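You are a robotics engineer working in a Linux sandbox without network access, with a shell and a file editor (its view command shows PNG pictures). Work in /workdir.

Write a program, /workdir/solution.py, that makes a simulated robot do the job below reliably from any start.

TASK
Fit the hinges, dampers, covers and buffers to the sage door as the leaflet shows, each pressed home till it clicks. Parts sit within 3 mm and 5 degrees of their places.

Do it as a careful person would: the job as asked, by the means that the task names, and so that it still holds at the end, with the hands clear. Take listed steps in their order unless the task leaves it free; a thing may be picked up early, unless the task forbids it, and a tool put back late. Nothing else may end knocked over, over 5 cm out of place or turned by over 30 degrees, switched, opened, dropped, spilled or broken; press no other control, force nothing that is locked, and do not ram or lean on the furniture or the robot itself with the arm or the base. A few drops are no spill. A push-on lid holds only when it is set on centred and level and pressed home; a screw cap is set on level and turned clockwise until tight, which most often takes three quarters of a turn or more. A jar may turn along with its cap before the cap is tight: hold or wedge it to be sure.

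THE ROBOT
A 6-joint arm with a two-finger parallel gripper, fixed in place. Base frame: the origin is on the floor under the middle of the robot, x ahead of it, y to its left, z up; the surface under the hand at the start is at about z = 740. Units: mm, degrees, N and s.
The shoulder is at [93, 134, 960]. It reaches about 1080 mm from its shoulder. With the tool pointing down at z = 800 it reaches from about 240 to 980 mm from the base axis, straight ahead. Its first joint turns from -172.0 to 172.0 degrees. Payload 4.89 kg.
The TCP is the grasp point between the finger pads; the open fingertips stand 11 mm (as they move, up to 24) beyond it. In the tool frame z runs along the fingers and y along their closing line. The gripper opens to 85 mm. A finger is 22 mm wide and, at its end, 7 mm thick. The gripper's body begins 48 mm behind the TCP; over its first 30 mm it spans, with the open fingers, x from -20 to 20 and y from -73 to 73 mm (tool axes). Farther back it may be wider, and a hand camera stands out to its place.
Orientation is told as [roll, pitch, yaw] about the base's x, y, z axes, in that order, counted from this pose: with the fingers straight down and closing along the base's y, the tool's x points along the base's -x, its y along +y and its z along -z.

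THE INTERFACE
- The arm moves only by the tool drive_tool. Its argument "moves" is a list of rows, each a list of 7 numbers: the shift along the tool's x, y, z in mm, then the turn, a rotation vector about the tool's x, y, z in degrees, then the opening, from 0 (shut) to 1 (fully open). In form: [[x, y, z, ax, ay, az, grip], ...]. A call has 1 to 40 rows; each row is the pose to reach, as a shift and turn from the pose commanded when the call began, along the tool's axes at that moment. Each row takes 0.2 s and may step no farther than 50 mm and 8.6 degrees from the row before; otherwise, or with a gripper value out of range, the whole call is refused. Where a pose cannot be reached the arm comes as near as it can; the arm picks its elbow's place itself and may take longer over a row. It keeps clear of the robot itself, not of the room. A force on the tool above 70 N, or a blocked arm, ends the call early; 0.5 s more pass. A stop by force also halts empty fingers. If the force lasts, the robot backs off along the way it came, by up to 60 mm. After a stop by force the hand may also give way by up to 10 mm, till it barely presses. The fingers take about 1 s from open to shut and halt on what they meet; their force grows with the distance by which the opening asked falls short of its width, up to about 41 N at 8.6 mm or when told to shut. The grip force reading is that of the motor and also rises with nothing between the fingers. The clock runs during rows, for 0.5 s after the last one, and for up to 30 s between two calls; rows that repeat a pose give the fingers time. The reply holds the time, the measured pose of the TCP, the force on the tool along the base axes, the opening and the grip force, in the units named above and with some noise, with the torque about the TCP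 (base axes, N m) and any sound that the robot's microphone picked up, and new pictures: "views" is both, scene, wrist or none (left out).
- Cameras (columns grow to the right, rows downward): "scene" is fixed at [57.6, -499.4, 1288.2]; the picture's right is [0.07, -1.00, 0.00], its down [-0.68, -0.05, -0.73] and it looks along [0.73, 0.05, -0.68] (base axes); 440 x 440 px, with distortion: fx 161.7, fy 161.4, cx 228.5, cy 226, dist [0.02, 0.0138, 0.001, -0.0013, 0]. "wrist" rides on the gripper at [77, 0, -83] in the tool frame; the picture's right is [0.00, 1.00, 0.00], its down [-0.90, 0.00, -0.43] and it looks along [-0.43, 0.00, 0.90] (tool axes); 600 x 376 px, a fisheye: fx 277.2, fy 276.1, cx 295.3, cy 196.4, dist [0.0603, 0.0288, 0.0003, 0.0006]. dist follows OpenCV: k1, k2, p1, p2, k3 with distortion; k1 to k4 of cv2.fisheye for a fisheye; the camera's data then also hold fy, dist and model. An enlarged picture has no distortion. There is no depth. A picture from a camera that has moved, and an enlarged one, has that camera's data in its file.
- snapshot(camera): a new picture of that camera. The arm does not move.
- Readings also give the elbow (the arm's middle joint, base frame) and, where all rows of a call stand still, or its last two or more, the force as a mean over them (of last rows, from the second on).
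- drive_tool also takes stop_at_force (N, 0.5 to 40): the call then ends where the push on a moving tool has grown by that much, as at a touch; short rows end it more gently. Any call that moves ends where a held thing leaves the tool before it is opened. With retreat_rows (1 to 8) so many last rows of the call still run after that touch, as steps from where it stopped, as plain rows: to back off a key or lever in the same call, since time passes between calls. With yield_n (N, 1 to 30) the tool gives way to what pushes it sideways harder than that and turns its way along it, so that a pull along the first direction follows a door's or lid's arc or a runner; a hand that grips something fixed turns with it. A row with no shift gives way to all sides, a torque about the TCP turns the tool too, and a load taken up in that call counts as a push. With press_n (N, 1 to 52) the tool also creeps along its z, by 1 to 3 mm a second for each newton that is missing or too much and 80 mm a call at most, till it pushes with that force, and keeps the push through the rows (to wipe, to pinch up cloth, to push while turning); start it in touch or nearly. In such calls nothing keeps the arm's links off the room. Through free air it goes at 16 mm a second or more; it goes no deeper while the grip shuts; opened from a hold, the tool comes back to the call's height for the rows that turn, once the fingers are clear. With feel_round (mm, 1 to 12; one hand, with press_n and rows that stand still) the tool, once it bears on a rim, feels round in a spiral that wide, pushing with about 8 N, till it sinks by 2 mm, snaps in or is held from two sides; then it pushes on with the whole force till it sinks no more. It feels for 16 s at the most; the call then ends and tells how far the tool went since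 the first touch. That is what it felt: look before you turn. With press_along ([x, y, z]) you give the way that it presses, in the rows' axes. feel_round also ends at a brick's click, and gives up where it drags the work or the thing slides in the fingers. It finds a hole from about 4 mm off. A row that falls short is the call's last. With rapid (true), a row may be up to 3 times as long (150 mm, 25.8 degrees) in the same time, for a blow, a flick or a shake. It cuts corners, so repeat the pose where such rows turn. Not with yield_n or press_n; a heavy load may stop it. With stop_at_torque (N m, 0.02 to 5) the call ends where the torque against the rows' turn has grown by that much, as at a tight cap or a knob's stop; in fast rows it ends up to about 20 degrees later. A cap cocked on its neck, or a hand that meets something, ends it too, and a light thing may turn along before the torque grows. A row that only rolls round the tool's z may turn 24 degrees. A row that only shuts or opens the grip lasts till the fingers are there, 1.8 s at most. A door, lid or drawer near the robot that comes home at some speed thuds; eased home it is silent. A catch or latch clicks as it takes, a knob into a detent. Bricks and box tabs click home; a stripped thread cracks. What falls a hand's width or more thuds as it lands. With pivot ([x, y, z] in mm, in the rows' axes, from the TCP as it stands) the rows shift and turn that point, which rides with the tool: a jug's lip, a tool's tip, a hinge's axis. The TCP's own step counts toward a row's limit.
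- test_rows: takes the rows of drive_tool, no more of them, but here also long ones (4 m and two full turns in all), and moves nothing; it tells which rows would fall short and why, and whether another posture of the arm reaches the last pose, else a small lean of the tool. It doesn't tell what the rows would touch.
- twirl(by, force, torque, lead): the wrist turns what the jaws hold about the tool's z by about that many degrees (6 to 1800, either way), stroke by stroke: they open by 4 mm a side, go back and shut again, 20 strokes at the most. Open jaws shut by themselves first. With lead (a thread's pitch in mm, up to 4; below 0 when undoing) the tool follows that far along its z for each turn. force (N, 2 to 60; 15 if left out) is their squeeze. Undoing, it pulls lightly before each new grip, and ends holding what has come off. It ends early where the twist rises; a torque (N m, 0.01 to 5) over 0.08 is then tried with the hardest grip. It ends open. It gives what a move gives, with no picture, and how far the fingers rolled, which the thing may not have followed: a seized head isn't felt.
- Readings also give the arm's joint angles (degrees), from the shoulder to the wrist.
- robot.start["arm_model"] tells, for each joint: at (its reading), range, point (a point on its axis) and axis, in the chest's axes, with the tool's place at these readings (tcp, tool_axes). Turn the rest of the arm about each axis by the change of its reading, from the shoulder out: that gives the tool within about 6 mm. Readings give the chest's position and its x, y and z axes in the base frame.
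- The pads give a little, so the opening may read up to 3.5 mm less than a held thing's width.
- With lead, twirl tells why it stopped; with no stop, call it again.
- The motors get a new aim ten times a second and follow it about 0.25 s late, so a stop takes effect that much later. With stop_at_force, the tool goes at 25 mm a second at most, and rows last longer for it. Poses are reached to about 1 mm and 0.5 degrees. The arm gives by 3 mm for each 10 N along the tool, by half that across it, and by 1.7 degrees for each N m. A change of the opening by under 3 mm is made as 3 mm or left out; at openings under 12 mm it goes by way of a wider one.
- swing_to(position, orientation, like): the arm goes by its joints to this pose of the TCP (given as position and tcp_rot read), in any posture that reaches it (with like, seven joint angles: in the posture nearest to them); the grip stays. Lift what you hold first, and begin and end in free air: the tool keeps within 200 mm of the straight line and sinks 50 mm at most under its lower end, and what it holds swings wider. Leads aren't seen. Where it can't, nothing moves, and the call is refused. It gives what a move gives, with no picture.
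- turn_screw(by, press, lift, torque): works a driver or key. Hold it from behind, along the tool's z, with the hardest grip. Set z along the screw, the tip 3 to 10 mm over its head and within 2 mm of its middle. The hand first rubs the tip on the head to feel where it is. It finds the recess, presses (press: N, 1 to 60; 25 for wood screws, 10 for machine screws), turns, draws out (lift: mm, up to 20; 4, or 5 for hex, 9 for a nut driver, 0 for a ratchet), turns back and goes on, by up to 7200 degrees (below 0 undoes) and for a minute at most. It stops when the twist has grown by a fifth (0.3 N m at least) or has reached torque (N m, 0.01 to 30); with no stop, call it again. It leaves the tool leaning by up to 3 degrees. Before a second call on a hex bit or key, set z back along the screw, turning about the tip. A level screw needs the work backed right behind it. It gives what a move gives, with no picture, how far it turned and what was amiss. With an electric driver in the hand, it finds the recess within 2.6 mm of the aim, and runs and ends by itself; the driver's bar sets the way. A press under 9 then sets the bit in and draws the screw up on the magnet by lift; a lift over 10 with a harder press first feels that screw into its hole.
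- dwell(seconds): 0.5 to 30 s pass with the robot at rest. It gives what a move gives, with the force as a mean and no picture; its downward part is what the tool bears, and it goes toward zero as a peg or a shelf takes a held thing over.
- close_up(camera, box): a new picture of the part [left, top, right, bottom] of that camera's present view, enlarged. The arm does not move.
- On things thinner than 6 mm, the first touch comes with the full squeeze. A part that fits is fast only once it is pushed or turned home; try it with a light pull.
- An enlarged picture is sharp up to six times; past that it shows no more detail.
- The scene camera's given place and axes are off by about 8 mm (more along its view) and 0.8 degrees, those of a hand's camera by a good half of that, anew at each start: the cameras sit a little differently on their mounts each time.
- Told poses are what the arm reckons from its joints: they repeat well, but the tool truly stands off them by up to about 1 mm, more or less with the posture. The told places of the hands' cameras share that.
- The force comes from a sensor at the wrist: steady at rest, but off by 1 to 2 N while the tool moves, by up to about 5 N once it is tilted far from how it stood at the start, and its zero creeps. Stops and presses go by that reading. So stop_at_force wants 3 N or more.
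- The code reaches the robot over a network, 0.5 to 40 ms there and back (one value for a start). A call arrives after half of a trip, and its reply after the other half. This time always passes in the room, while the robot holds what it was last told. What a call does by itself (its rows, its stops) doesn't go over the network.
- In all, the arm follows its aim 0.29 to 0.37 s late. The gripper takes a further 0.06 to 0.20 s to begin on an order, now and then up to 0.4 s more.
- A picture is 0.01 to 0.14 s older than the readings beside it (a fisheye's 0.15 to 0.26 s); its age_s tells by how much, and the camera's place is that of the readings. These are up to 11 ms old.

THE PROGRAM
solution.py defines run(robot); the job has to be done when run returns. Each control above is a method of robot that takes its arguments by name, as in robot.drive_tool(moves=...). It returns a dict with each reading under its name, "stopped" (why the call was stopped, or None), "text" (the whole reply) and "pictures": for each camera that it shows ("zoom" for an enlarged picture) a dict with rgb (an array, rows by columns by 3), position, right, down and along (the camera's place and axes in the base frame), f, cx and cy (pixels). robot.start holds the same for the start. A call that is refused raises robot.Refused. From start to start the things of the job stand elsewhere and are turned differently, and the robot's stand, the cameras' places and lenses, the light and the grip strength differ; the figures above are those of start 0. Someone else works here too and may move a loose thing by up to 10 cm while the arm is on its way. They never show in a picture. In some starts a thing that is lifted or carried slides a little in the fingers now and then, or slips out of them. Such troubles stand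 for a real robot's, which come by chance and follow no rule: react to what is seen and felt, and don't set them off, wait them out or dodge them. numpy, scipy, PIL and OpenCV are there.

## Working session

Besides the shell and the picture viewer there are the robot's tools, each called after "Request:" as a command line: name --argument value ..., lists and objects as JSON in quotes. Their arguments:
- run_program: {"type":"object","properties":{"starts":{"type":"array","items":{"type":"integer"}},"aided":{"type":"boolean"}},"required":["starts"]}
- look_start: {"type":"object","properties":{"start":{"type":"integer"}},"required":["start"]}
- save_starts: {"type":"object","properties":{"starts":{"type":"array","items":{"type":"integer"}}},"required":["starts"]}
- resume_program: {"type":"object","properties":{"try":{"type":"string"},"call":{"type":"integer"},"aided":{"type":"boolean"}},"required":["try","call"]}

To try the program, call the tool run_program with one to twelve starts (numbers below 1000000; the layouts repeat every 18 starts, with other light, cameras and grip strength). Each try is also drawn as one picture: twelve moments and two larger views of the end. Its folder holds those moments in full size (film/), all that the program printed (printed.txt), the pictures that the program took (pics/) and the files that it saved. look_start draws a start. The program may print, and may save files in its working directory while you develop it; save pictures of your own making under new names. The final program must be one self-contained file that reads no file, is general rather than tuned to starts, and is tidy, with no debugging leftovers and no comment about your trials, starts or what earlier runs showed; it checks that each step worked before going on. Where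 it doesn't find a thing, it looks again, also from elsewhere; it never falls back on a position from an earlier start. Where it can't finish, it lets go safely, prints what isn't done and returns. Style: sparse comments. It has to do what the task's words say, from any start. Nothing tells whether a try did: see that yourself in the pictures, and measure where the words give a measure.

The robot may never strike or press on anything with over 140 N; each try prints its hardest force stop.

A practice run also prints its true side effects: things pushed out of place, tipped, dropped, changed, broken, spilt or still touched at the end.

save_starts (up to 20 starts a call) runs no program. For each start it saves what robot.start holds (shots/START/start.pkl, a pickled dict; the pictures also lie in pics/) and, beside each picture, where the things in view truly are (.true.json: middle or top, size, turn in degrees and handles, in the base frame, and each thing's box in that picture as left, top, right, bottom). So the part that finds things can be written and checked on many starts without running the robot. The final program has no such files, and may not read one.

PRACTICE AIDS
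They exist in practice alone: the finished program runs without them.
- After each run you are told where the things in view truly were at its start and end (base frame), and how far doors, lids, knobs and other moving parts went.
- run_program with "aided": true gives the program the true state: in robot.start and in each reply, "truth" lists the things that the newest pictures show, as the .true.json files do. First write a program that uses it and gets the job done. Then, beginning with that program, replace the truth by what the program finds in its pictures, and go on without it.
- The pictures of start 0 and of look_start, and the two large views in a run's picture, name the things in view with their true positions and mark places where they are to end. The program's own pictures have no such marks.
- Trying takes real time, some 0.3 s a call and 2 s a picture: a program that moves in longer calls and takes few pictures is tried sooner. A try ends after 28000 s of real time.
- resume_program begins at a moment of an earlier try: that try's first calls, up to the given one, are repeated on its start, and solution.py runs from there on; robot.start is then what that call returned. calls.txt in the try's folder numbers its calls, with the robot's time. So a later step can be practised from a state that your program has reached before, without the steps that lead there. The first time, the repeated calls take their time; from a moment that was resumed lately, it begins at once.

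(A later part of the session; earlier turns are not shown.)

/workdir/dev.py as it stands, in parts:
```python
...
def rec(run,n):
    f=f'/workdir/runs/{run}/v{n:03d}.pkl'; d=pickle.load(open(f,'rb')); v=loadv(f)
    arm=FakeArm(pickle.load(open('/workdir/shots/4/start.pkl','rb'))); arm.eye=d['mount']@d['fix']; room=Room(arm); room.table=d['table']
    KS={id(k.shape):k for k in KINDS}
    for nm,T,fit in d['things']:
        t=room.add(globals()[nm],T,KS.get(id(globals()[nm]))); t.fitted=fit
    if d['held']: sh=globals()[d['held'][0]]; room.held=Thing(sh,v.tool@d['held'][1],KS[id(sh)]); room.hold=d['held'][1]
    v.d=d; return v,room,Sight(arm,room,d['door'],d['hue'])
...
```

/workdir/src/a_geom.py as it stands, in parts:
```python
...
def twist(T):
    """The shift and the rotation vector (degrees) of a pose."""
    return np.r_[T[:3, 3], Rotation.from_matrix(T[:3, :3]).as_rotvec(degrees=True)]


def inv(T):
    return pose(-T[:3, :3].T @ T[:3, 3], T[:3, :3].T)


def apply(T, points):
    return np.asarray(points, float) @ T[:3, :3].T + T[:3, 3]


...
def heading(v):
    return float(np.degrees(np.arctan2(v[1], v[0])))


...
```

```bash
cd /workdir && awk '/===== right damper/,/===== left arm/' runs/024_start5/printed.txt | cut -c1-190 | head -40; cat src/c_models.py; cat dev.py show.py; cat /tmp/p.py
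```

```text
[ 378.6 c229 v44] ===== right damper
right damper: no damper to be had
[ 380.5 c230 v44] inspect [241.  102.8 -38. ]
[ 382.6 c232 v45]   identify [237.3 103.4 -38. ] 886 20 -0.53 -> ('damper', array([241. , 103.1, -35.5]), array([ 0., -0.,  1.])) 0.91 2.1s
right damper: no damper to be had
[ 386.8 c233 v45] inspect [241.  103.1 -38. ]
[ 388.1 c235 v46]   identify [237.4 103.  -38. ] 885 20 -0.5 -> ('damper', array([241. , 102.9, -35.5]), array([-0., -0.,  1.])) 0.91 1.5s
right damper: no damper to be had
[ 391.3 c236 v46] inspect [241.  102.9 -38. ]
[ 392.6 c238 v47]   identify [237.6 103.1 -38. ] 888 20 -0.48 -> ('damper', array([241.2, 102.8, -35.5]), array([-0., -0.,  1.])) 0.9 1.5s
right damper: no damper to be had
[ 395.9 c239 v47] inspect [241.2 102.8 -38. ]
[ 397.2 c241 v48]   identify [237.4 103.1 -38. ] 888 20 -0.43 -> ('damper', array([240.9, 102.8, -35.5]), array([-0., -0.,  1.])) 0.9 1.9s
right damper: no damper to be had
[ 401.0 c242 v48] inspect [240.9 102.8 -38. ]
[ 402.3 c244 v49]   identify [237.4 103.1 -38. ] 888 20 -0.55 -> ('damper', array([241.1, 102.8, -35.5]), array([-0., -0.,  1.])) 0.91 2.0s
right damper: no damper to be had
[ 406.2 c245 v49] inspect [241.1 102.8 -38. ]
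[ 407.6 c247 v50]   identify [237.6 103.2 -38. ] 887 20 -0.52 -> ('damper', array([241.2, 102.7, -35.5]), array([-0., -0.,  1.])) 0.9 1.3s
right damper: no damper to be had
[ 410.8 c248 v50] inspect [241.2 102.7 -38. ]
[ 412.1 c250 v51]   identify [237.7 103.1 -38. ] 887 20 -0.41 -> ('damper', array([241.2, 102.7, -35.5]), array([ 0., -0.,  1.])) 0.9 2.0s
right damper: no damper to be had
[ 416.1 c251 v51] inspect [241.2 102.7 -38. ]
[ 417.4 c253 v52]   identify [237.5 103.1 -38. ] 886 20 -0.4 -> ('damper', array([241.1, 102.9, -35.5]), array([-0., -0.,  1.])) 0.9 2.1s
right damper: no damper to be had
[ 421.6 c254 v52] inspect [241.1 102.9 -38. ]
[ 422.9 c256 v53]   identify [237.5 103.1 -38. ] 886 20 -0.46 -> ('damper', array([241.1, 102.8, -35.5]), array([ 0., -0.,  1.])) 0.9 1.4s
right damper: no damper to be had
[ 426.0 c257 v53] inspect [241.1 102.8 -38. ]
[ 427.3 c259 v54]   identify [237.4 103.3 -38. ] 888 20 -0.46 -> ('damper', array([241. , 102.9, -35.5]), array([-0., -0.,  1.])) 0.92 1.9s
right damper: no damper to be had
[ 431.1 c260 v54] inspect [241.  102.9 -38. ]
[ 432.5 c262 v55]   identify [237.5 103.2 -38. ] 887 20 -0.42 -> ('damper', array([241.1, 102.8, -35.5]), array([-0., -0.,  1.])) 0.91 2.0s
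right damper: no damper to be had
[ 436.4 c263 v55] ===== left arm cover
# ---------------------------------------------------------------- the things of the job
# The door's frame: its top face's middle, y toward the hinge edge. A part's frame is parallel to
# that once the part is fitted.

TABLE = 740.0
DOOR_HEIGHT = 46.0
BORES = [(-110, 87.5), (110, 87.5)]
BUFFER_HOLES = [(-150, -85), (150, -85)]


def hole(x, y, radius, **kw):
    return cylinder(x, y, radius, -0.01, 0, sides=48 if radius > 10 else 24, tone=-1, **kw)


BORE = Shape([hole(0, 0, 17.5), hole(-22.5, -9.5, 4), hole(22.5, -9.5, 4)])
BUFFER_HOLE = Shape([hole(0, 0, 2.5, at=shift(0, 0, -0.7))])
DOOR_HOLES = Shape([hole(x + dx, y + dy, r) for x, y in BORES for dx, dy, r in ((0, 0, 17.5), (-22.5, -9.5, 4), (22.5, -9.5, 4))]
                   + [hole(x, y, 2.5, at=shift(0, 0, -0.7)) for x, y in BUFFER_HOLES])
DOOR = Shape(DOOR_HOLES.prisms + [box(-180, 180, -110, 110, -0.01, 0, gap=4, weight=0.5)])
SLAB = Shape([box(-180, 180, -110, 110, -19, 0, gap=99)])
JIG = Shape([box(*sides, -DOOR_HEIGHT, top, gap=99) for *sides, top in (
    (-180, 180, -110, -55, 0), (-180, 180, 55, 110, 0), (-180, -125, -110, 110, 0), (125, 180, -110, 110, 0),
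    (-201, 201, -61, 61, -6), (-101, 101, -130, 0, -6), (-152, 152, 0, 122, -6), (-210, 210, -134, 166, -37),
    (-118, -102, 121, 163, 8), (102, 118, 121, 163, 8))], halo=-0.8)
SCREWS = Shape([cylinder(x, y, 6, -37, -36, sides=10) for x in (-197, 197) for y in (-120, 152)])
REST = Shape([box(-95, 95, -70, 70, 0, 12, 0.5, crease=1, gap=4), box(-80, 80, 50.5, 65, 12, 32, 0.5, crease=1, gap=4)],
             halo=-0.8)
LEAFLET = Shape([Prism([(-96.5, 0), (96.5, 0), (38, 265)], -210, 210, at=pose(R=np.c_[EY, EZ, EX]), gap=10)])

HINGE = Shape([plate(-31, 31, -21, -1, 0, 2, 5, 0.3),
               cylinder(0, 0, 17.2, -11.5, 0, 1.5, sides=36),
               box(-8.9, 8.9, 10.3, 78, 8, 22, 0.6),
               box(-6.4, 6.4, 2.2, 15, 0, 12.5, 1.2, weight=0.5),
               box(-11, 11, -1, 14, 0, 0.29, tone=-1),
               *[cylinder(x, -9.5, 3.9, 2, 3.5, 0.2, sides=16) for x in (-22.5, 22.5)],
               *[cylinder(x, -9.5, 3.6, -10, 0, 0.8, sides=16) for x in (-22.5, 22.5)],
               *[cylinder(0, y, 3.4, 22, 22.1, sides=16, tone=-1, weight=2) for y in (30, 60)],
               *[box(-7.6, 7.6, y - 1, y + 1, 21, 24, 0.7, weight=0.3) for y in (12.3, 45.3, 76.3)]])
CUP_COVER = Shape([box(-33.8, 33.8, -11.3, 11.3, 0, 4.5, 2, tone=-1),
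                   box(-33.8, 33.8, -11.3, -9.3, -3.5, 0, 0.7, tone=-1),
                   box(-33.8, -31.8, -9.3, 11.3, -3.5, 0, 0.7, tone=-1),
                   box(31.8, 33.8, -9.3, 11.3, -3.5, 0, 0.7, tone=-1)], plain=True)
DAMPER = Shape([box(-11.7, 11.7, -14.9, 14.9, 0, 13.2, 1.4),
                box(-11.7, -9.6, -14.8, 14.8, -7.8, 0, 0.5, tone=-1),
                box(9.6, 11.7, -14.8, 14.8, -7.8, 0, 0.5, tone=-1),
                cylinder(0, 7.55, 3, 14, 22.9, 0.4, sides=16, at=turn(EX, 90))], plain=True)
ARM_COVER = Shape([box(-11.6, 11.6, -13.85, 13.85, 0, 3.5, 1.6, tone=-1),
                   box(-11.35, -9.7, -13.8, 13.8, -8, 0, 0.5, tone=-1),
                   box(9.7, 11.35, -13.8, 13.8, -8, 0, 0.5, tone=-1)], plain=True)
BUFFER = Shape([cylinder(0, 0, 6.12, 1, 8.4, 0.9, sides=24), cylinder(0, 0, 6.12, 0, 7.5, 0.1, sides=24),
                cylinder(0, 0, 3, 6.9, 9.15, 0.5, sides=16), cylinder(0, 0, 2.38, -6.8, 0, 0.8, sides=12)], plain=True)


import pickle,glob,json,time,sys,os
for _f in sorted(glob.glob('/workdir/src/*.py')): exec(compile(open(_f).read(),_f,'exec'))
np.set_printoptions(precision=2,suppress=True,linewidth=170)
def load(f,fix=None):
    o=pickle.load(open(f,'rb')); v=View(list(o['pictures'].values())[0],fix); v.o=o; return v
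def loadpng(f,fix=None):
    d=json.load(open(f[:-4]+'.json')); d['rgb']=cv2.imread(f)[...,::-1].copy(); return View(d,fix)
def overlay(view,items,up=1,crop=False):
    im=cv2.resize(view.rgb[...,::-1],None,fx=up,fy=up,interpolation=cv2.INTER_CUBIC); allp=[]
    for shape,T,screens in items:
        m=match_edges(view,shape,T,0.6,screens)
        if m is None: continue
        allp.append(m['uv'])
        for uv,f,s in zip(m['uv'],m['found'],m['sure']):
            good=s>.3 and abs(f)<max(1.2,.3*m['scale'])
            cv2.circle(im,tuple(np.round(((uv+.5)*up-.5)*16).astype(int)),14,(0,255,0) if good else (0,0,255),-1,cv2.LINE_AA,4)
    if crop and allp:
        p=np.vstack(allp)*up; c=(p.min(0)+p.max(0))/2; h=int((p.max(0)-p.min(0)).max()/2+15)
        im=cv2.getRectSubPix(im,(2*h,2*h),tuple(map(float,c)))
    return im
def grid(ims,cols,out,size=None,labels=None):
    if size: ims=[cv2.resize(i,(size,int(size*i.shape[0]/i.shape[1])),interpolation=cv2.INTER_AREA if i.shape[1]>size else cv2.INTER_CUBIC) for i in ims]
    h=max(i.shape[0] for i in ims); w=max(i.shape[1] for i in ims); rows=(len(ims)+cols-1)//cols
    o=np.zeros((rows*h,cols*w,3),np.uint8)
    for k,i in enumerate(ims):
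        o[k//cols*h:k//cols*h+i.shape[0],k%cols*w:k%cols*w+i.shape[1]]=i if i.ndim==3 else i[...,None]
        if labels: cv2.putText(o,str(labels[k]),(k%cols*w+4,k//cols*h+16),0,.5,(255,0,0),1,cv2.LINE_AA)
    cv2.imwrite(out,o)
def loadv(f,fix=None):
    d=pickle.load(open(f,'rb')); t=d['told']
    v=View(dict(position=t[:3,3],right=t[:3,0],down=t[:3,1],along=t[:3,2],rgb=d['rgb'],f=d['f'][0],fy=d['f'][1],cx=d['centre'][0],cy=d['centre'][1]),d['fix'] if fix is None else fix)
    v.tool=d['tool']; v.mount=d['mount']; v.width=d['width']; v.fix=d['fix'] if fix is None else fix
    v.hand=(finger_shape(d['width']),inv(d['mount']@v.fix)); return v
RUNS={s:f'/workdir/runs/016_start{s}' if s in (0,1,2,3,4,5,6,8) else f'/workdir/runs/017_start{s}' for s in range(18)}
def data(s):
    d=pickle.load(open(RUNS[s]+'/door.pkl','rb')); fs=sorted(glob.glob(RUNS[s]+'/v*.pkl')); n=len(fs)-len(d['log'])
    d['first']=loadv(fs[n-5],d['fix']); d['views']=[(tag,loadv(f),t) for (tag,t),f in zip(d['log'],fs[n:])]
    return d
class FakeArm:
    def __init__(s,start):
        s.kin=Kinematics(start); s.side=1
def room_of(s,known=True):
    d=data(s); arm=FakeArm(pickle.load(open('/workdir/shots/4/start.pkl','rb'))); room=Room(arm); room.add(JIG,d['door']); room.table=d['door'][2,3]-46
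    for o in d['seen'] if known else []:
        if o['name']=='hinge rest': room.add(REST,flat(*o['centre'][:2],room.table,o['yaw']))
        if o['name']=='hinge leaflet': room.add(LEAFLET,flat(*o['centre'][:2],room.table,o['yaw']))
    return d,arm,room
TRUE={'press-in hinge':HINGES,'cup cover':CUP_COVERS,'hinge damper':DAMPERS,'arm cover':ARM_COVERS,'door buffer':BUFFERS}
def rec(run,n):
    f=f'/workdir/runs/{run}/v{n:03d}.pkl'; d=pickle.load(open(f,'rb')); v=loadv(f)
    arm=FakeArm(pickle.load(open('/workdir/shots/4/start.pkl','rb'))); arm.eye=d['mount']@d['fix']; room=Room(arm); room.table=d['table']
    KS={id(k.shape):k for k in KINDS}
    for nm,T,fit in d['things']:
        t=room.add(globals()[nm],T,KS.get(id(globals()[nm]))); t.fitted=fit
    if d['held']: sh=globals()[d['held'][0]]; room.held=Thing(sh,v.tool@d['held'][1],KS[id(sh)]); room.hold=d['held'][1]
    v.d=d; return v,room,Sight(arm,room,d['door'],d['hue'])
def nearest(v,room):
    return min([t for t in room.things if t.kind],key=lambda t:norm(v.project(t.middle)[0]-v.size/2)+1e4*(apply(inv(v.pose),t.middle)[2]<0))
# show.py out run:n run:n ...   (raw + believed things)
exec(open('/workdir/dev.py').read())
ims=[];lab=[]
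for a in sys.argv[3:]:
    run,n=a.split(':'); v,room,S=rec(run,int(n))
    items=[(t.shape,inv(v.pose)@t.pose,S.screens(v,t.middle,[t])) for t in room.things if t.kind and apply(inv(v.pose),t.middle)[2]>0]
    if room.held: items.append((room.held.shape,inv(v.pose)@room.held.pose,[v.hand]))
    ims.append(v.rgb[::-1,::-1,::-1] if sys.argv[2]=='raw' else overlay(v,items)[::-1,::-1]); lab.append(a)
grid(ims,min(4,len(ims)),f'view/{sys.argv[1]}.png',size=480,labels=lab)
exec(open('/workdir/dev.py').read())
found={**pickle.load(open('/tmp/found0.pkl','rb')),**pickle.load(open('/tmp/found1.pkl','rb'))}
K={k.name:k for k in KINDS}
OFF={'cup cover':(0,-12.4,3.5),'hinge damper':0,'damper':(0,28.8,22),'arm cover':(0,60.9,22)}
def desc(P,part,start):
    T=start@P.grip; E=P.goal@P.grip
    return f'cost {P.cost:.0f} w {P.width} open {P.opening:.0f} lean {angle(T[:3,2],-EZ):.0f}/{angle(E[:3,2],-EZ):.0f} grip {P.grip[:3,3].round(1)}'
for s in map(int,sys.argv[1:]):
    d,arm,room=room_of(s); door=d['door']; PL=Planner(arm,room)
    parts=[]
    for n,T in found[s]:
        if all(norm(p.middle-apply(T,K[n].shape.middle))>8 for p in parts): parts.append(room.add(K[n].shape,T,K[n]))
    if len(parts)!=10: print(s,'parts',len(parts))
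    for kind in KINDS:
        for i,part in enumerate([p for p in parts if p.kind is kind][:2]):
            seat=door@shift(*BUFFER_HOLES[i],0) if kind is BUFFERS else door@shift(*BORES[i],0)@shift(*OFF.get(kind.name,(0,0,0)))
            t0=time.time(); P=PL.plan(part,[seat],True); how='direct'
            if not P:
                how='stage'; stages=[door@flat(0,0,-6,a)@kind.rests[0] for a in range(0,360,30)]
                if kind is BUFFERS:
                    stages+=[door@flat(x,y,0,a)@kind.rests[0] for x,y in ((152,-30),(-152,-30)) for a in range(0,360,30)]
                    P=PL.plan(part,[door@shift(*BUFFER_HOLES[1],0)],True); how='hole'
                if not P: P=PL.plan(part,stages,False); how='stage'
            if not P or how!='direct' or P.cost>(165 if kind is BUFFERS else 60) or time.time()-t0>4:
                print(s,kind.name,i,apply(inv(door),part.middle)[:2].round(),f'r {norm(part.middle[:2]-[60,0]):.0f}',how,desc(P,part,part.pose) if P else 'NONE',round(time.time()-t0,1))
            part.move(seat)
```

```bash
cd /workdir && cat src/e_arm.py; python show.py out raw 024_start1:34 024_start1:35 024_start8:33 024_start12:39 2>&1 | tail -3
```

```text
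# ---------------------------------------------------------------- the arm

DOWN = np.diag([-1.0, 1.0, -1.0])
GRIP = pose(R=np.c_[-EY, -EX, -EZ])
OPEN = 85.0


def fingertip(width):
    """How far the fingertips stand beyond the TCP at an opening."""
    return np.sqrt(57.15 ** 2 - (width / 2 - 6) ** 2) - 33


@lru_cache(64)
def hand_balls(width):
    """The hand as rows of x, y, z and radius, in the tool's frame."""
    tip, half = fingertip(width), width / 2
    balls = [(88, 0, -98, 27), (55, 0, -115, 14), (0, 0, -115, 40), (0, 0, -150, 42), (0, 0, -195, 42)]
    balls += [(-52, y, z, 8) for y in (-7, 7) for z in (-84, -100, -114)]
    inner, outer = np.array([half + 7, tip - 44]), np.array([half + 25, tip - 49])
    root, knuckle = np.array([12.7, -77]), np.array([52 + min(half, 32) / 3, -59 - 0.55 * half])
    for s in (-1, 1):
        balls += [(x, s * (half + y), tip, 0) for x in np.linspace(-11, 11, 5) for y in (0, 6.5)]
        balls += [(x, s * (half + y), tip - back, 0) for x in (-11, 11) for y in (0, 6.5) for back in (5, 10)]
        balls += [(x, s * (half + 13.5), tip - 6, 0) for x in (-7.5, 7.5)]
        balls += [(x, s * (half + 7), tip - back, 6.5) for x in (-4.5, 4.5) for back in (17, 30)]
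        for a, b, share, x in ((inner, root, 0, 7), (inner, root, 0.35, 12), (inner, root, 0.7, 13),
                               (outer, knuckle, 0, 7), (outer, knuckle, 0.35, 7), (outer, knuckle, 0.7, 7),
                               (outer, knuckle, 1, 7)):
            y, z = a + share * (b - a)
            balls += [(-x, s * y, z, 7), (x, s * y, z, 7)]
        balls.append((0, s * 20, -76, 20))
    return np.array([(x, y, z, r and r + 1.5) for x, y, z, r in balls])


def finger_shape(width):
    """What of the hand can hide things from its camera."""
    tip, half = fingertip(width), width / 2
    parts = [box(-38, 38, -42, 42, -85, -62, gap=99)]
    for s in (-1, 1):
        parts.append(box(-20, 20, *sorted((0, s * (half + 34))), -85, tip - 56 - (OPEN - width) / 12, gap=99))
        for x, y0, y1, z0, z1 in ((11, 0, 7.5, -38, 0), (9, 7, 14, -38, -6), (15, 2, 34, -75, -36)):
            a, b = sorted((s * (half + y0), s * (half + y1)))
            parts.append(box(-x, x, a, b, tip + z0, tip + z1, gap=99))
    return Shape(parts)


class Kinematics:
    """Joint angles and tool poses of the arm, with its elbow up."""

    def __init__(self, start):
        model = start["arm_model"]
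        used = [0, 1, 3, 4, 5, 6]
        points, axes = np.array(model["point"])[used], np.array(model["axis"])[used]
        self.low, self.high = np.array(model["range"], float)[used].T
        self.base = np.array(start["chest position"]) + points[0]
        across = unit(axes[1])
        planar = points - np.outer(points @ across, across)
        self.upper, self.fore = norm(planar[2] - planar[1]), norm(planar[3] - planar[2])
        self.offset = (points[4] - points[0]) @ across
        self.link = abs((points[5] - points[4]) @ unit(axes[4]))
        self.length = (model["tcp"] - points[4]) @ unit(axes[5])

    def forward(self, q):
        """The tool's pose, and balls round the wrist and the forearm."""
        a = np.radians(q)
        out = np.array([np.cos(a[0]), np.sin(a[0]), 0])
        across = np.array([-out[1], out[0], 0])
        elbow = self.base + self.upper * (np.sin(a[1]) * out + np.cos(a[1]) * EZ)
        wrist = elbow + self.fore * (np.sin(a[1] + a[2]) * out + np.cos(a[1] + a[2]) * EZ)
        c, s = np.cos(a[3] - a[1] - a[2]), np.sin(a[3] - a[1] - a[2])
        link = c * out + s * EZ
        z = np.sin(a[4]) * (s * out - c * EZ) + np.cos(a[4]) * across
        x = -np.cos(a[5]) * link - np.sin(a[5]) * np.cross(z, link)
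        corner = wrist + self.offset * across
        hub = corner + self.link * link
        balls = np.c_[[hub - 15 * z, corner - 15 * link, wrist, 0.7 * wrist + 0.3 * elbow], [52, 52, 58, 45]]
        return pose(hub + self.length * z, np.c_[x, np.cross(z, x), z]), balls

    def inverse(self, T, side=1):
        """The joint angles for a pose, with the wrist bent to one side, or None if out of reach."""
        z = T[:3, 2]
        hub = T[:3, 3] - self.length * z - self.base
        far = np.hypot(hub[0], hub[1])
        if far < self.offset + 20:
            return None
        q0 = np.arctan2(hub[1], hub[0]) - np.arcsin(self.offset / far)
        out = np.array([np.cos(q0), np.sin(q0), 0])
        across = np.array([-out[1], out[0], 0])
        link = side * np.cross(z, across)
        bend = norm(link)
        link = unit(link)
        wrist = hub - self.link * link
        c = ((wrist @ out) ** 2 + wrist[2] ** 2 - self.upper ** 2 - self.fore ** 2) / (2 * self.upper * self.fore)
        if abs(c) > 1:
            return None
        q2 = np.arccos(c)
        q1 = np.arctan2(wrist @ out, wrist[2]) - np.arctan2(self.fore * np.sin(q2), self.upper + self.fore * c)
        q = np.degrees([q0, q1, q2, q1 + q2 + np.arctan2(link[2], link @ out), np.arctan2(side * bend, z @ across),
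                        np.arctan2(-T[:3, 0] @ np.cross(z, link), -T[:3, 0] @ link)])
        q[3] = (q[3] + 76) % 360 - 76
        return q

    def solve(self, T, side=1, spare=1.0):
        """As inverse, but None also near a joint's limit, a stretched elbow or a straight wrist."""
        q = self.inverse(T, side)
        margin = spare * np.array([3, 3, 14, 3, 3, 2])
        if q is None or np.any(q < self.low + margin) or np.any(q > self.high - np.minimum(margin, 4)):
            return None
        return q if abs(np.sin(np.radians(q[4]))) > 0.25 * spare else None


class Arm:
    """The robot's moves and pictures, in base-frame poses."""

    def __init__(self, robot):
        self.robot = robot
        self.kin = Kinematics(robot.start)
        self.take(robot.start)
        self.aim, self.opening = self.tool, min(self.width, OPEN)
        self.lens = View(robot.start["pictures"]["wrist"])
        self.mount = inv(self.tool) @ self.lens.told
        self.fix = np.eye(4)
        self.clicks = 0

    def take(self, reply):
        self.reply = reply
        self.tool = pose(reply["position"], Rotation.from_euler("xyz", reply["tcp_rot"], degrees=True).as_matrix() @ DOWN)
        self.joints = np.delete(np.array(reply["joint angles"], float), 2)
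        self.side = 1 if self.joints[4] > 0 else -1
        self.width = reply["gripper_width"]
        self.force = np.array(reply.get("mean force", reply["force"]), float)
        self.stopped = reply["stopped"]

    @property
    def eye(self):
        """The hand camera's pose in the tool's frame."""
        return self.mount @ self.fix

    def drive(self, poses, opening=None, **options):
        if opening is not None:
            self.opening = float(np.clip(opening, 0, OPEN))
        back = inv(self.aim)
        rows = [[*map(float, twist(back @ T)), self.opening / OPEN] for T in poses]
        self.take(self.robot.drive_tool(moves=rows, **options))
        # rows count from the commanded pose, round which the measured one scatters a little
        miss = twist(inv(poses[-1]) @ self.tool)
        free = not self.stopped and "press_n" not in options and norm(miss) < 1.5
        self.aim = poses[-1] @ nudge(0.25 * miss) if free else self.tool
        self.clicks += any(word in self.reply["text"].partition("heard:")[2] for word in ("snap", "click"))
        return not self.stopped

    def line(self, goal, step=40.0, start=None):
        """Poses along the straight way to goal."""
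        start = self.aim if start is None else start
        way = twist(inv(start) @ goal)
        n = int(max(1, np.ceil(norm(way[:3]) / step), np.ceil(norm(way[3:]) / 7.5)))
        return [start @ nudge(way * k / n) for k in range(1, n + 1)]

    def follow(self, poses, opening=None, settle=1, **options):
        """Drives through any number of poses. False if something stopped the arm."""
        poses = list(poses) + [poses[-1]] * settle
        while poses:
            n = 1
            while n < min(len(poses), 40) and norm(twist(inv(self.tool) @ poses[n])[3:]) < 150:
                n += 1
            if not self.drive(poses[:n], opening, **options):
                return False
            poses = poses[n:]
        return True

    def picture(self, points, margin=10):
        """An enlarged picture of the hand camera that holds these points."""
        uv = self.lens.pixels(apply(inv(self.tool @ self.eye), points))
        low, high = uv.min(0) - margin, uv.max(0) + margin
        half = np.minimum(np.maximum((high - low) / 2, 48), (self.lens.size - 2) / 2)
        middle = np.clip((low + high) / 2, half, self.lens.size - half)
        reply = self.robot.close_up(camera="wrist", box=[int(v) for v in np.r_[middle - half, middle + half]])
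        self.last = reply
        view = View(reply["pictures"]["zoom"], self.fix)
        view.tool = view.told @ inv(self.mount)
        view.hand = (finger_shape(self.width), inv(self.eye))
        return view
```

View /workdir/view/out.png

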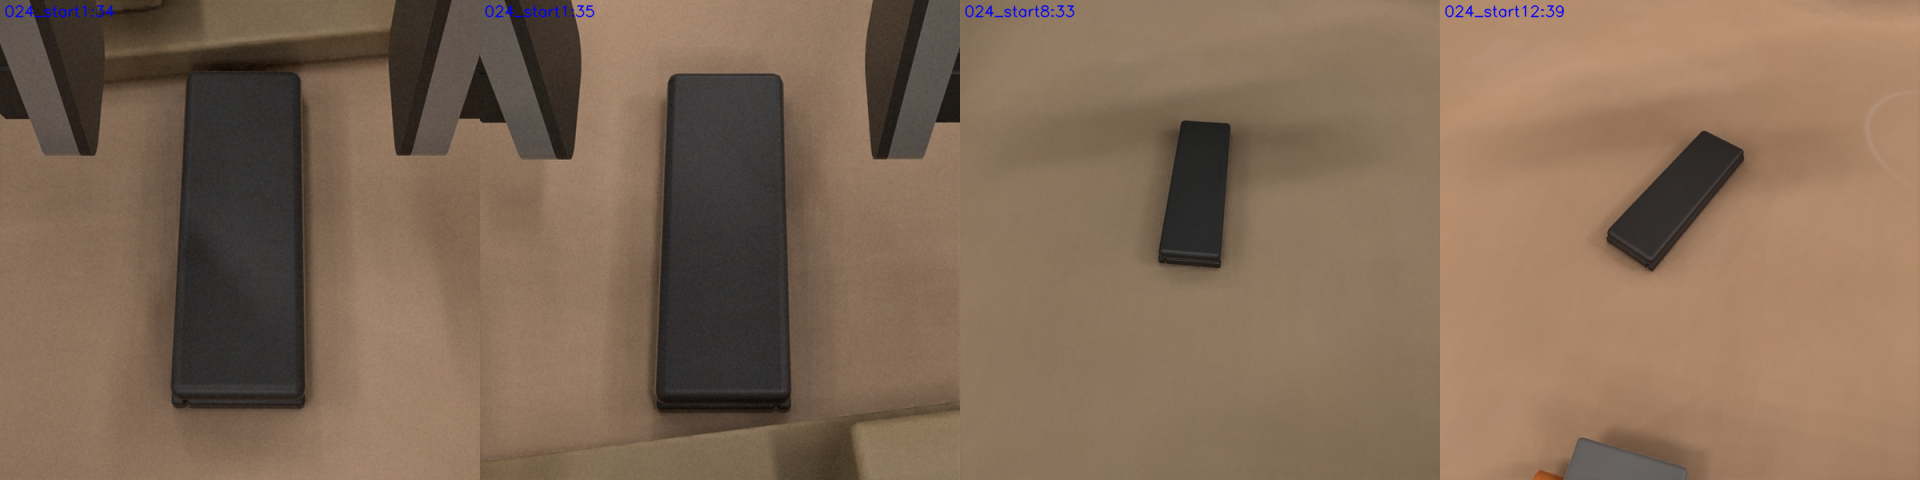

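```bash
cd /workdir && python show.py out2 raw 024_start5:45 024_start5:46 2>&1 | tail -3; grep -n "cup cover\|damper" runs/024_start1/printed.txt | grep -n identify | cut -c1-200 | head;  grep -n "damper" runs/024_start5/printed.txt | cut -c1-200 | head -12
```

```text
1:7:[  39.1 c31 v13]   identify [248.7  67.3 -38. ] 1388 34 -0.86 -> ('cup cover', array([249.3,  70.2, -42. ]), array([ 0.,  0., -1.])) 1.06 2.7s
2:16:[  54.7 c39 v17]   identify [439.1 164.3 -38. ] 1319 33 -0.87 -> ('cup cover', array([440.2, 169.8, -42. ]), array([ 0., -0., -1.])) 1.06 2.8s
3:18:[  59.1 c41 v18]   identify [364.9  40.6 -38. ] 835 21 -0.22 -> ('damper', array([364. ,  35.8, -35.5]), array([-0.,  0., -1.])) 1.03 0.7s
4:21:[  62.7 c43 v19]   identify [ 300.  -140.6  -38. ] 889 20 -0.27 -> ('damper', array([ 300.8, -145.3,  -35.5]), array([ 0., -0., -1.])) 1.04 0.6s
7:[  39.5 c31 v13]   identify [345.7  28.7 -38. ] 959 21 -0.37 -> ('damper', array([340.4,  30.2, -35.5]), array([-0., -0., -1.])) 1.06 1.1s
8:[  39.5 c31 v13]   identify [266.6  29.8 -38. ] 945 21 -0.31 -> ('damper', array([270.1,  28.4, -35.5]), array([ 0., -0., -1.])) 1.05 1.0s
25:[  64.6 c47 v21] stock {'hinge': 2, 'cup cover': 2, 'damper': 2, 'arm cover': 2, 'buffer': 2}
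104:[ 266.1 c165 v36] ===== left damper
105:[ 266.1 c165 v36] pick damper [340.4  30.2 -35.5] cost 34 w 23.4 open 43 lean 0/0 [ 0.    0.   19.87]
122:left damper: the damper didn't find its seat
126:[ 324.4 c197 v39]   identify [342.5  27.4 -38. ] 926 20 -0.23 -> ('damper', array([339. ,  28.8, -35.5]), array([-0., -0., -1.])) 1.03 0.7s
127:[ 324.4 c197 v39] pick damper [339.   28.8 -35.5] cost 34 w 23.4 open 43 lean 0/0 [ 0.    0.   19.87]
135:left damper: the arm was stopped on its way
137:[ 347.3 c211 v41]   identify [240.4 102.9 -38. ] 792 20 -0.31 -> ('damper', array([241. , 102.8, -35.5]), array([ 0., -0.,  1.])) 1.0 1.7s
138:[ 347.3 c211 v41] pick damper [270.1  28.4 -35.5] cost 34 w 23.4 open 43 lean 0/0 [ 0.    0.   19.87]
151:[ 378.6 c229 v44] ===== right damper
```

```bash
cd /workdir && sed -n 100,151p runs/024_start5/printed.txt | cut -c1-330
```

```text
[ 261.0 c161 v35]   push 23 [0.41 0.64 1.08] F [-5.2   1.81 21.73] w 68.0
[ 262.7 c162 v35]    heard  snap
[ 262.7 c162 v35]   push 29 [0.01 0.34 0.28] F [-6.84  2.18 26.95] w 68.0
[ 266.1 c165 v36]   fit CUP_COVER [ 0.03  0.41 -0.12 -0.54  0.03  0.05] 0.95
[ 266.1 c165 v36] ===== left damper
[ 266.1 c165 v36] pick damper [340.4  30.2 -35.5] cost 34 w 23.4 open 43 lean 0/0 [ 0.    0.   19.87]
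[ 270.1 c167 v37]   fit DAMPER [ 0.38 -0.37  0.02  0.   -0.    0.22] 0.99
[ 270.1 c167 v37]   fit DAMPER [-0.35  0.31  0.01 -0.    0.    0.25] 0.82
[ 275.7 c170 v37]   touch 0.17 lat [0.27 0.67] True
[ 275.7 c170 v37]   fit DAMPER [ 0.    0.    0.02  0.   -0.    0.  ] 0.99
[ 280.0 c173 v37]   picked True width 23.6 28.5 [ 0.04  0.    0.23  0.   -0.01  0.  ]
[ 285.6 c175 v38]   in hand [ 1.89  0.47  0.07  0.   -0.42  0.07] 0.64 free [ 0.56  0.49  2.57  0.18 -0.41 -0.13] 0.93
[ 285.6 c175 v38]   fit HINGE [-0.14 -0.41  0.    0.   -0.   -0.29] 0.9
[ 291.8 c179 v38]   touch 4.48 lat [-0.28 -0.88] True
[ 293.7 c180 v38]   push 6 [ 0.02 -0.78  4.08] F [-2.3  0.   4.6] w 23.6
[ 295.6 c181 v38]   push 6 [-0.08 -0.48  4.08] F [-10.7  -1.5   7.8] w 23.6
[ 297.4 c182 v38]   push 6 [-0.18 -0.78  4.08] F [-5.5 -0.6  3.1] w 23.6
[ 299.3 c183 v38]   push 6 [ 0.22 -0.58  4.08] F [-14.1   2.    6. ] w 23.6
[ 301.2 c184 v38]   push 6 [-0.08 -0.48  4.18] F [-15.7  -4.6   4.4] w 23.6
[ 303.1 c185 v38]   push 6 [-1.08 -1.08  3.68] F [-8.   0.6  5.8] w 23.6
[ 305.0 c186 v38]   push 6 [-0.38 -0.48  3.78] F [-16.3   8.    6. ] w 23.6
[ 306.3 c187 v38]   push 6 [-0.58 -0.38  3.78] F [-17.49   8.48   6.69] w 23.6
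left damper: the damper didn't find its seat
[ 307.6 c188 v38] set down [343.   27.3 -18.1]
[ 318.9 c193 v38]   touch 2.8 lat [-0.3 -0.1] True
[ 321.7 c195 v38] inspect [338.3  31.5 -38. ]
[ 324.4 c197 v39]   identify [342.5  27.4 -38. ] 926 20 -0.23 -> ('damper', array([339. ,  28.8, -35.5]), array([-0., -0., -1.])) 1.03 0.7s
[ 324.4 c197 v39] pick damper [339.   28.8 -35.5] cost 34 w 23.4 open 43 lean 0/0 [ 0.    0.   19.87]
[ 328.0 c199 v40]   fit DAMPER [-1.03 -0.46  0.02  0.   -0.    0.28] 0.99
[ 328.0 c199 v40]   fit DAMPER [ 1.07  0.34  0.02 -0.    0.    0.28] 0.82
[ 333.7 c202 v40]   touch 0.21 lat [0.01 0.55] True
[ 333.7 c202 v40]   fit DAMPER [-0.   -0.01  0.02  0.   -0.    0.  ] 0.99
[ 338.0 c205 v40]   picked True width 23.6 29.0 [0.03 0.   0.01 0.   0.39 0.  ]
[ 340.7 c206 v40]    heard  thud
[ 340.7 c206 v40]    STOP stopped in row 10: the held thing left the tool; the commanded pose is now the measured one [0.2 0.8 0.6]
left damper: the arm was stopped on its way
[ 345.2 c209 v40] inspect [173.8 113.1 -29. ]
[ 347.3 c211 v41]   identify [240.4 102.9 -38. ] 792 20 -0.31 -> ('damper', array([241. , 102.8, -35.5]), array([ 0., -0.,  1.])) 1.0 1.7s
[ 347.3 c211 v41] pick damper [270.1  28.4 -35.5] cost 34 w 23.4 open 43 lean 0/0 [ 0.    0.   19.87]
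[ 351.7 c213 v42]   fit DAMPER [-0.45 -0.41  0.03  0.   -0.   -0.16] 0.99
[ 351.7 c213 v42]   fit DAMPER [ 0.43  0.35  0.03 -0.    0.   -0.14] 0.82
[ 357.3 c216 v42]   touch 0.41 lat [-0.09  0.46] True
[ 357.3 c216 v42]   fit DAMPER [ 0.01 -0.08  0.03  0.    0.    0.02] 0.99
[ 361.8 c219 v42]   picked True width 23.6 28.8 [-0.43  0.   -0.02  0.    0.09  0.  ]
[ 366.4 c221 v43]   in hand [ 0.47  0.49  0.02  0.04 -0.21  0.01] 0.97 free [ 0.36  0.48  0.15  0.07 -0.45  0.04] 0.97
[ 366.4 c221 v43]   fit HINGE [ 0.04  0.16  0.   -0.   -0.    0.04] 0.81
[ 371.9 c224 v43]   touch 1.67 lat [-0.15  0.51] True
[ 373.5 c225 v43]   push 16 [-0.25  0.51  1.27] F [-3.62  0.98 13.3 ] w 23.6
[ 375.2 c226 v43]    heard  snap
[ 375.2 c226 v43]   push 23 [-0.45 -0.19  0.27] F [-6.25  0.98 21.  ] w 23.6
[ 378.6 c229 v44]   fit DAMPER [ 0.2   0.03  0.27 -0.12 -0.04  0.  ] 0.99
[ 378.6 c229 v44] ===== right damper
```

```bash
cd /workdir && python show.py out raw 024_start5:37 024_start5:38 024_start5:39 024_start5:40 024_start5:41 024_start5:42 024_start5:43 024_start5:45 2>&1 | tail -3
```

```text
(no output)
```

View /workdir/view/out.png

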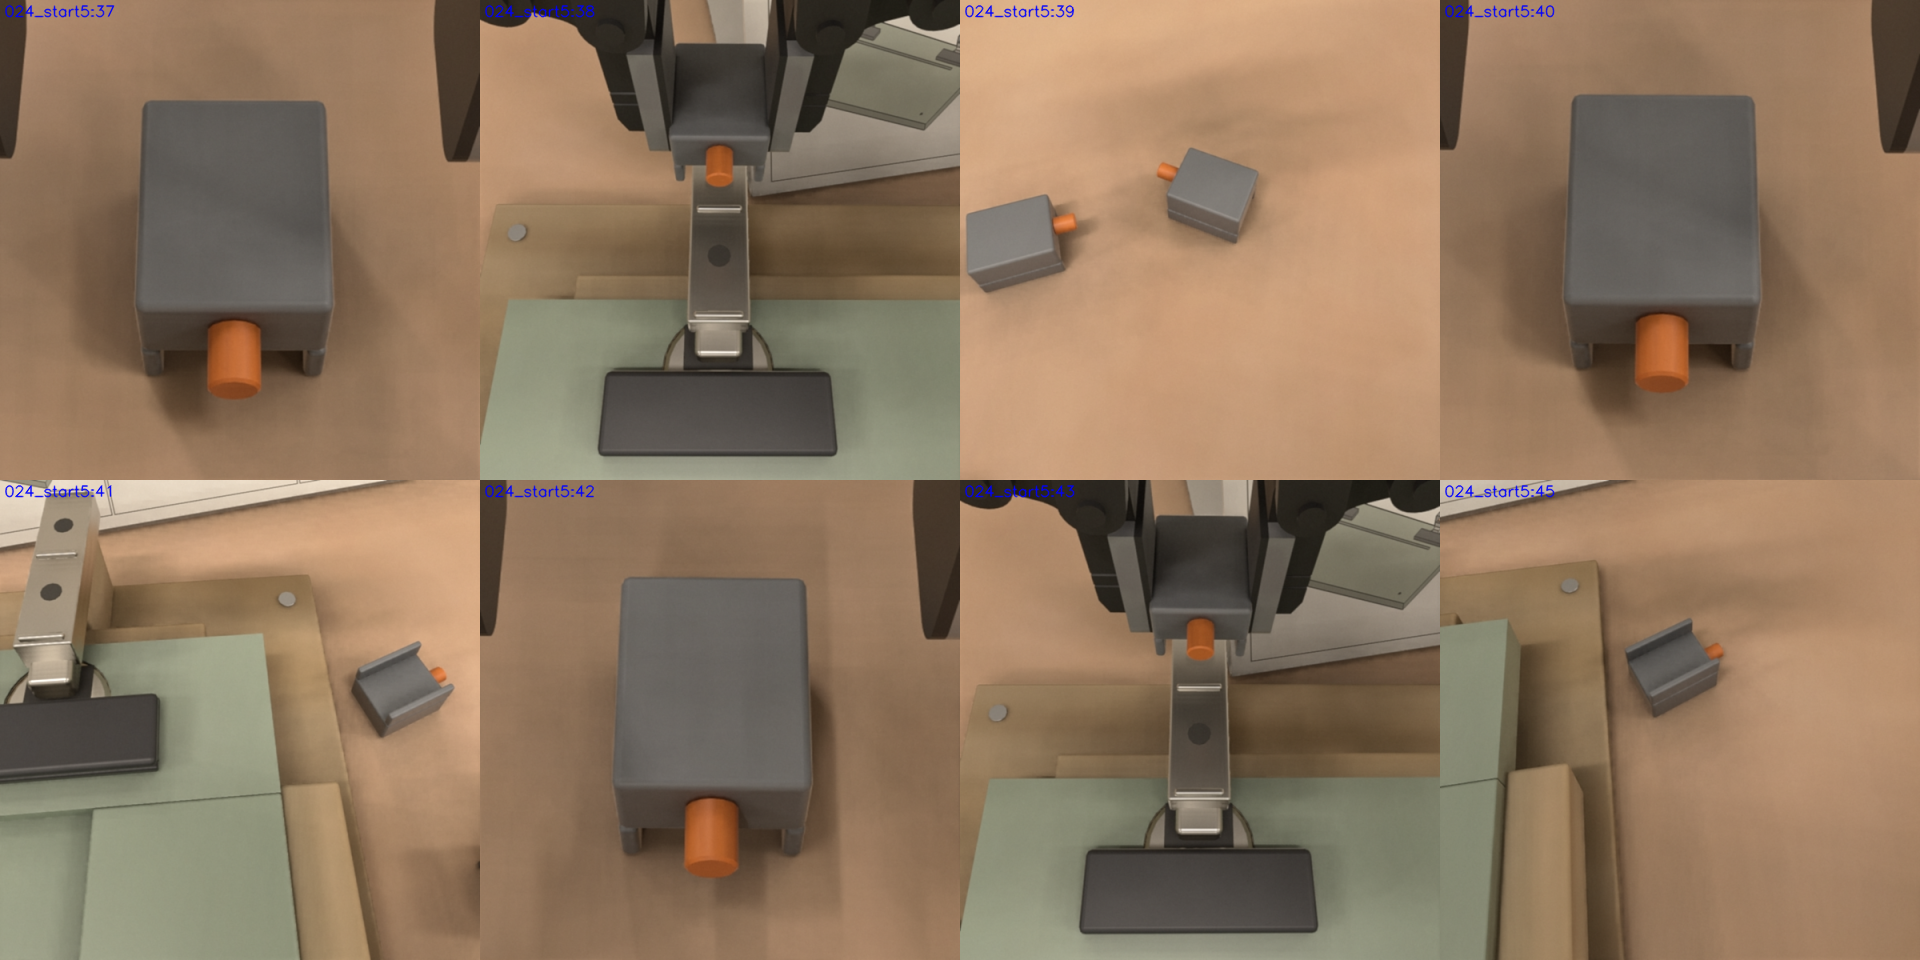

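```bash
cd /workdir && export OMP_NUM_THREADS=1
cat > /tmp/d1.py <<'E'
exec(open('/workdir/dev.py').read())
for run,n in (('024_start8',34),('024_start12',40),('024_start5',46),('024_start1',35)):
    v,room,S=rec(run,n); door=v.d['door']
    print(run,'door',twist(door))
    for t in room.things:
        nm=[k for k,x in globals().items() if x is t.shape][0]
        print('  ',nm,apply(inv(door),t.middle).round(),t.fitted, round(heading((inv(door)@t.pose)[:3,0])))
E
python /tmp/d1.py; grep -h "fixture" runs/024_start{8,12,5,1}/printed.txt; grep -h "fit CUP_COVER" runs/024_start{0,2,3,4,6,9}/printed.txt | cut -c1-100 | head -40
```

```text
024_start8 door [519.66 590.28 786.07   0.     0.   -44.91]
   JIG [  0.  16. -19.] False 0
   REST [-340.   10.  -30.] False -1
   LEAFLET [-18. 371.  87.] False -6
   DAMPER [267.  11. -35.] False 114
   BUFFER [-104. -144.  -38.] False 65
   ARM_COVER [443. -66. -40.] False 133
   DAMPER [ 332. -189.  -35.] False -72
   ARM_COVER [ 338. -117.  -40.] False 159
   BUFFER [-234. -234.  -40.] False -109
   HINGE [-110.  116.    6.] True 0
   HINGE [110. 115.   6.] True 0
   CUP_COVER [-110.   74.    4.] True 0
024_start12 door [784.86  50.84 785.87   0.     0.   -89.95]
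   JIG [  0.  16. -19.] False 0
   REST [-343.   58.  -30.] False -3
   LEAFLET [  1. 338.  87.] False 6
   DAMPER [268.   7. -35.] False 168
   DAMPER [322. 116. -36.] False -121
   ARM_COVER [353. -39. -40.] False 158
   ARM_COVER [ 399. -146.  -40.] False -133
   BUFFER [-274.  -91.  -40.] False 165
   BUFFER [-503.  -78.  -40.] False -90
   HINGE [-110.  117.    6.] True 0
   HINGE [110. 116.   6.] True 0
   CUP_COVER [-110.   75.    4.] True 0
024_start5 door [784.47 100.79 785.77   0.     0.   -89.99]
   JIG [  0.  16. -19.] False 0
   REST [-319.   43.  -30.] False -6
   LEAFLET [ 97. 303.  86.] False 10
   ARM_COVER [233. -65. -40.] False 165
   ARM_COVER [ 336. -116.  -40.] False 143
   BUFFER [-360.  -77.  -40.] False 161
   BUFFER [-507.  -41.  -40.] False -112
   HINGE [-109.  116.    6.] True -1
   HINGE [111. 116.   6.] True 0
   CUP_COVER [-109.   75.    4.] True 0
   CUP_COVER [111.  75.   4.] True 0
   DAMPER [-109.  112.   25.] True -1
024_start1 door [484.38 484.88 786.06   0.     0.   -45.01]
   JIG [ -0.  16. -19.] False 0
   REST [-348.   41.  -30.] False -12
   LEAFLET [-16. 321.  87.] False 14
   CUP_COVER [250.  70. -42.] False 173
   ARM_COVER [294. 167. -40.] False 126
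   BUFFER [-110. -145.  -38.] False 45
   BUFFER [-216.   95.  -40.] False 52
   DAMPER [364.  36. -36.] False 0
   ARM_COVER [406. -11. -40.] False -177
   DAMPER [ 301. -145.  -35.] False 23
   HINGE [-110.  116.    6.] True 0
   HINGE [110. 116.   6.] True 0
   CUP_COVER [-109.   75.    4.] True 0
[  33.9 c27 v11] fixture REST [-340.    10.5  -46.2] 0.9
[  37.0 c29 v12] fixture LEAFLET [-17.8 370.7 -46. ] 0.94
[  32.6 c27 v11] fixture REST [-343.3   57.9  -46.2] 0.81
[  35.2 c29 v12] fixture LEAFLET [  0.7 337.5 -46. ] 0.76
[  32.9 c27 v11] fixture REST [-319.3   43.4  -46.1] 0.83
[  35.9 c29 v12] fixture LEAFLET [ 97.2 303.4 -46. ] 0.75
[  32.4 c27 v11] fixture REST [-348.    40.7  -46.2] 0.87
[  35.6 c29 v12] fixture LEAFLET [-16.3 320.9 -46. ] 0.73
[ 139.7 c94 v29]   fit CUP_COVER [-0.67  0.21 -0.02  0.   -0.    0.18] 1.0
[ 139.7 c94 v29]   fit CUP_COVER [ 0.67 -0.33 -0.06  0.01  0.    0.2 ] 1.0
[ 145.5 c97 v29]   fit CUP_COVER [-0.    0.05 -0.01  0.   -0.   -0.  ] 1.0
[ 167.7 c110 v31]   fit CUP_COVER [-0.05 -0.43  0.68 -0.36  0.28 -0.11] 0.95
[ 171.1 c112 v32]   fit CUP_COVER [ 1.11  0.03  0.01  0.    0.01 -0.08] 1.0
[ 171.1 c112 v32]   fit CUP_COVER [-1.11 -0.03  0.01 -0.   -0.01 -0.08] 1.0
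[ 175.5 c115 v33]   fit CUP_COVER [ 0.29  0.05 -0.03  0.   -0.    0.07] 1.0
[ 175.5 c115 v33]   fit CUP_COVER [-0.29 -0.05 -0.03  0.    0.    0.06] 1.0
[ 179.9 c118 v34]   fit CUP_COVER [ 0.34  0.25  0.01 -0.    0.01 -0.1 ] 1.0
[ 179.9 c118 v34]   fit CUP_COVER [-0.34 -0.25  0.01  0.   -0.01 -0.1 ] 1.0
[ 184.2 c121 v35]   fit CUP_COVER [ 0.35 -0.03 -0.    0.   -0.    0.09] 1.0
[ 184.2 c121 v35]   fit CUP_COVER [-0.35  0.03 -0.   -0.    0.    0.09] 1.0
[ 188.5 c124 v36]   fit CUP_COVER [ 0.19  0.08  0.01  0.    0.   -0.07] 1.0
[ 188.5 c124 v36]   fit CUP_COVER [-0.2  -0.08  0.01 -0.   -0.   -0.07] 1.0
[ 192.9 c127 v37]   fit CUP_COVER [ 0.32  0.25 -0.    0.   -0.   -0.04] 1.0
[ 192.9 c127 v37]   fit CUP_COVER [-0.32 -0.25 -0.   -0.    0.   -0.04] 1.0
[ 198.1 c130 v37]   fit CUP_COVER [-0.06 -0.    0.03  0.    0.    0.  ] 1.0
[ 223.8 c144 v39]   fit CUP_COVER [ 0.18  0.54  0.05  0.    0.   -0.14] 1.0
[ 223.8 c144 v39]   fit CUP_COVER [-0.18 -0.62  0.02 -0.   -0.   -0.16] 1.0
[ 229.6 c147 v39]   fit CUP_COVER [-0.26 -0.68 -0.04 -0.    0.   -0.  ] 0.88
[ 266.8 c170 v41]   fit CUP_COVER [-0.12  0.16 -0.18  1.73 -0.12 -0.  ] 0.96
[ 197.2 c126 v34]   fit CUP_COVER [-0.26 -0.17 -0.03  0.   -0.    0.11] 1.0
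[ 197.2 c126 v34]   fit CUP_COVER [ 0.26  0.25 -0.01 -0.01  0.    0.13] 0.98
[ 202.8 c129 v34]   fit CUP_COVER [-0.   -0.02 -0.03  0.   -0.   -0.  ] 1.0
[ 227.1 c144 v36]   fit CUP_COVER [-0.38  0.28 -0.28 -0.88  0.23  0.07] 0.99
[ 230.7 c146 v37]   fit CUP_COVER [ 0.06 -0.51 -0.02  0.   -0.    0.07] 1.0
[ 230.7 c146 v37]   fit CUP_COVER [-0.06  0.46 -0.05  0.   -0.    0.1 ] 0.98
[ 236.4 c149 v37]   fit CUP_COVER [-0.    0.12 -0.01  0.   -0.   -0.  ] 1.0
[ 257.7 c162 v39]   fit CUP_COVER [-0.29 -0.22 -0.16 -0.62  0.04  0.22] 0.96
[ 170.2 c105 v29]   fit CUP_COVER [-0.36 -0.22  0.    0.   -0.    0.11] 1.0
[ 170.2 c105 v29]   fit CUP_COVER [ 0.36  0.23  0.   -0.01  0.    0.1 ] 1.0
[ 176.2 c108 v29]   fit CUP_COVER [ 0.01  0.25  0.08  0.   -0.   -0.01] 1.0
[ 197.3 c121 v31]   fit CUP_COVER [ 0.3   0.05  0.34 -0.43  0.05 -0.13] 0.94
[ 200.5 c123 v32]   fit CUP_COVER [ 0.2   0.11  0.04  0.   -0.    0.02] 1.0
[ 200.5 c123 v32]   fit CUP_COVER [-0.2  -0.2   0.01 -0.   -0.    0.04] 0.98
[ 206.2 c126 v32]   fit CUP_COVER [ 0.01  0.18  0.08  0.01 -0.    0.01] 1.0
[ 228.0 c139 v34]   fit CUP_COVER [-0.17  0.3   0.05 -0.22 -0.17 -0.18] 0.93
[ 171.0 c108 v31]   fit CUP_COVER [-0.26  0.   -0.02  0.   -0.    0.03] 1.0
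[ 171.0 c108 v31]   fit CUP_COVER [ 0.26  0.02 -0.01 -0.    0.    0.01] 1.0
[ 176.7 c111 v31]   fit CUP_COVER [-0.01  0.14 -0.    0.   -0.   -0.  ] 1.0
```

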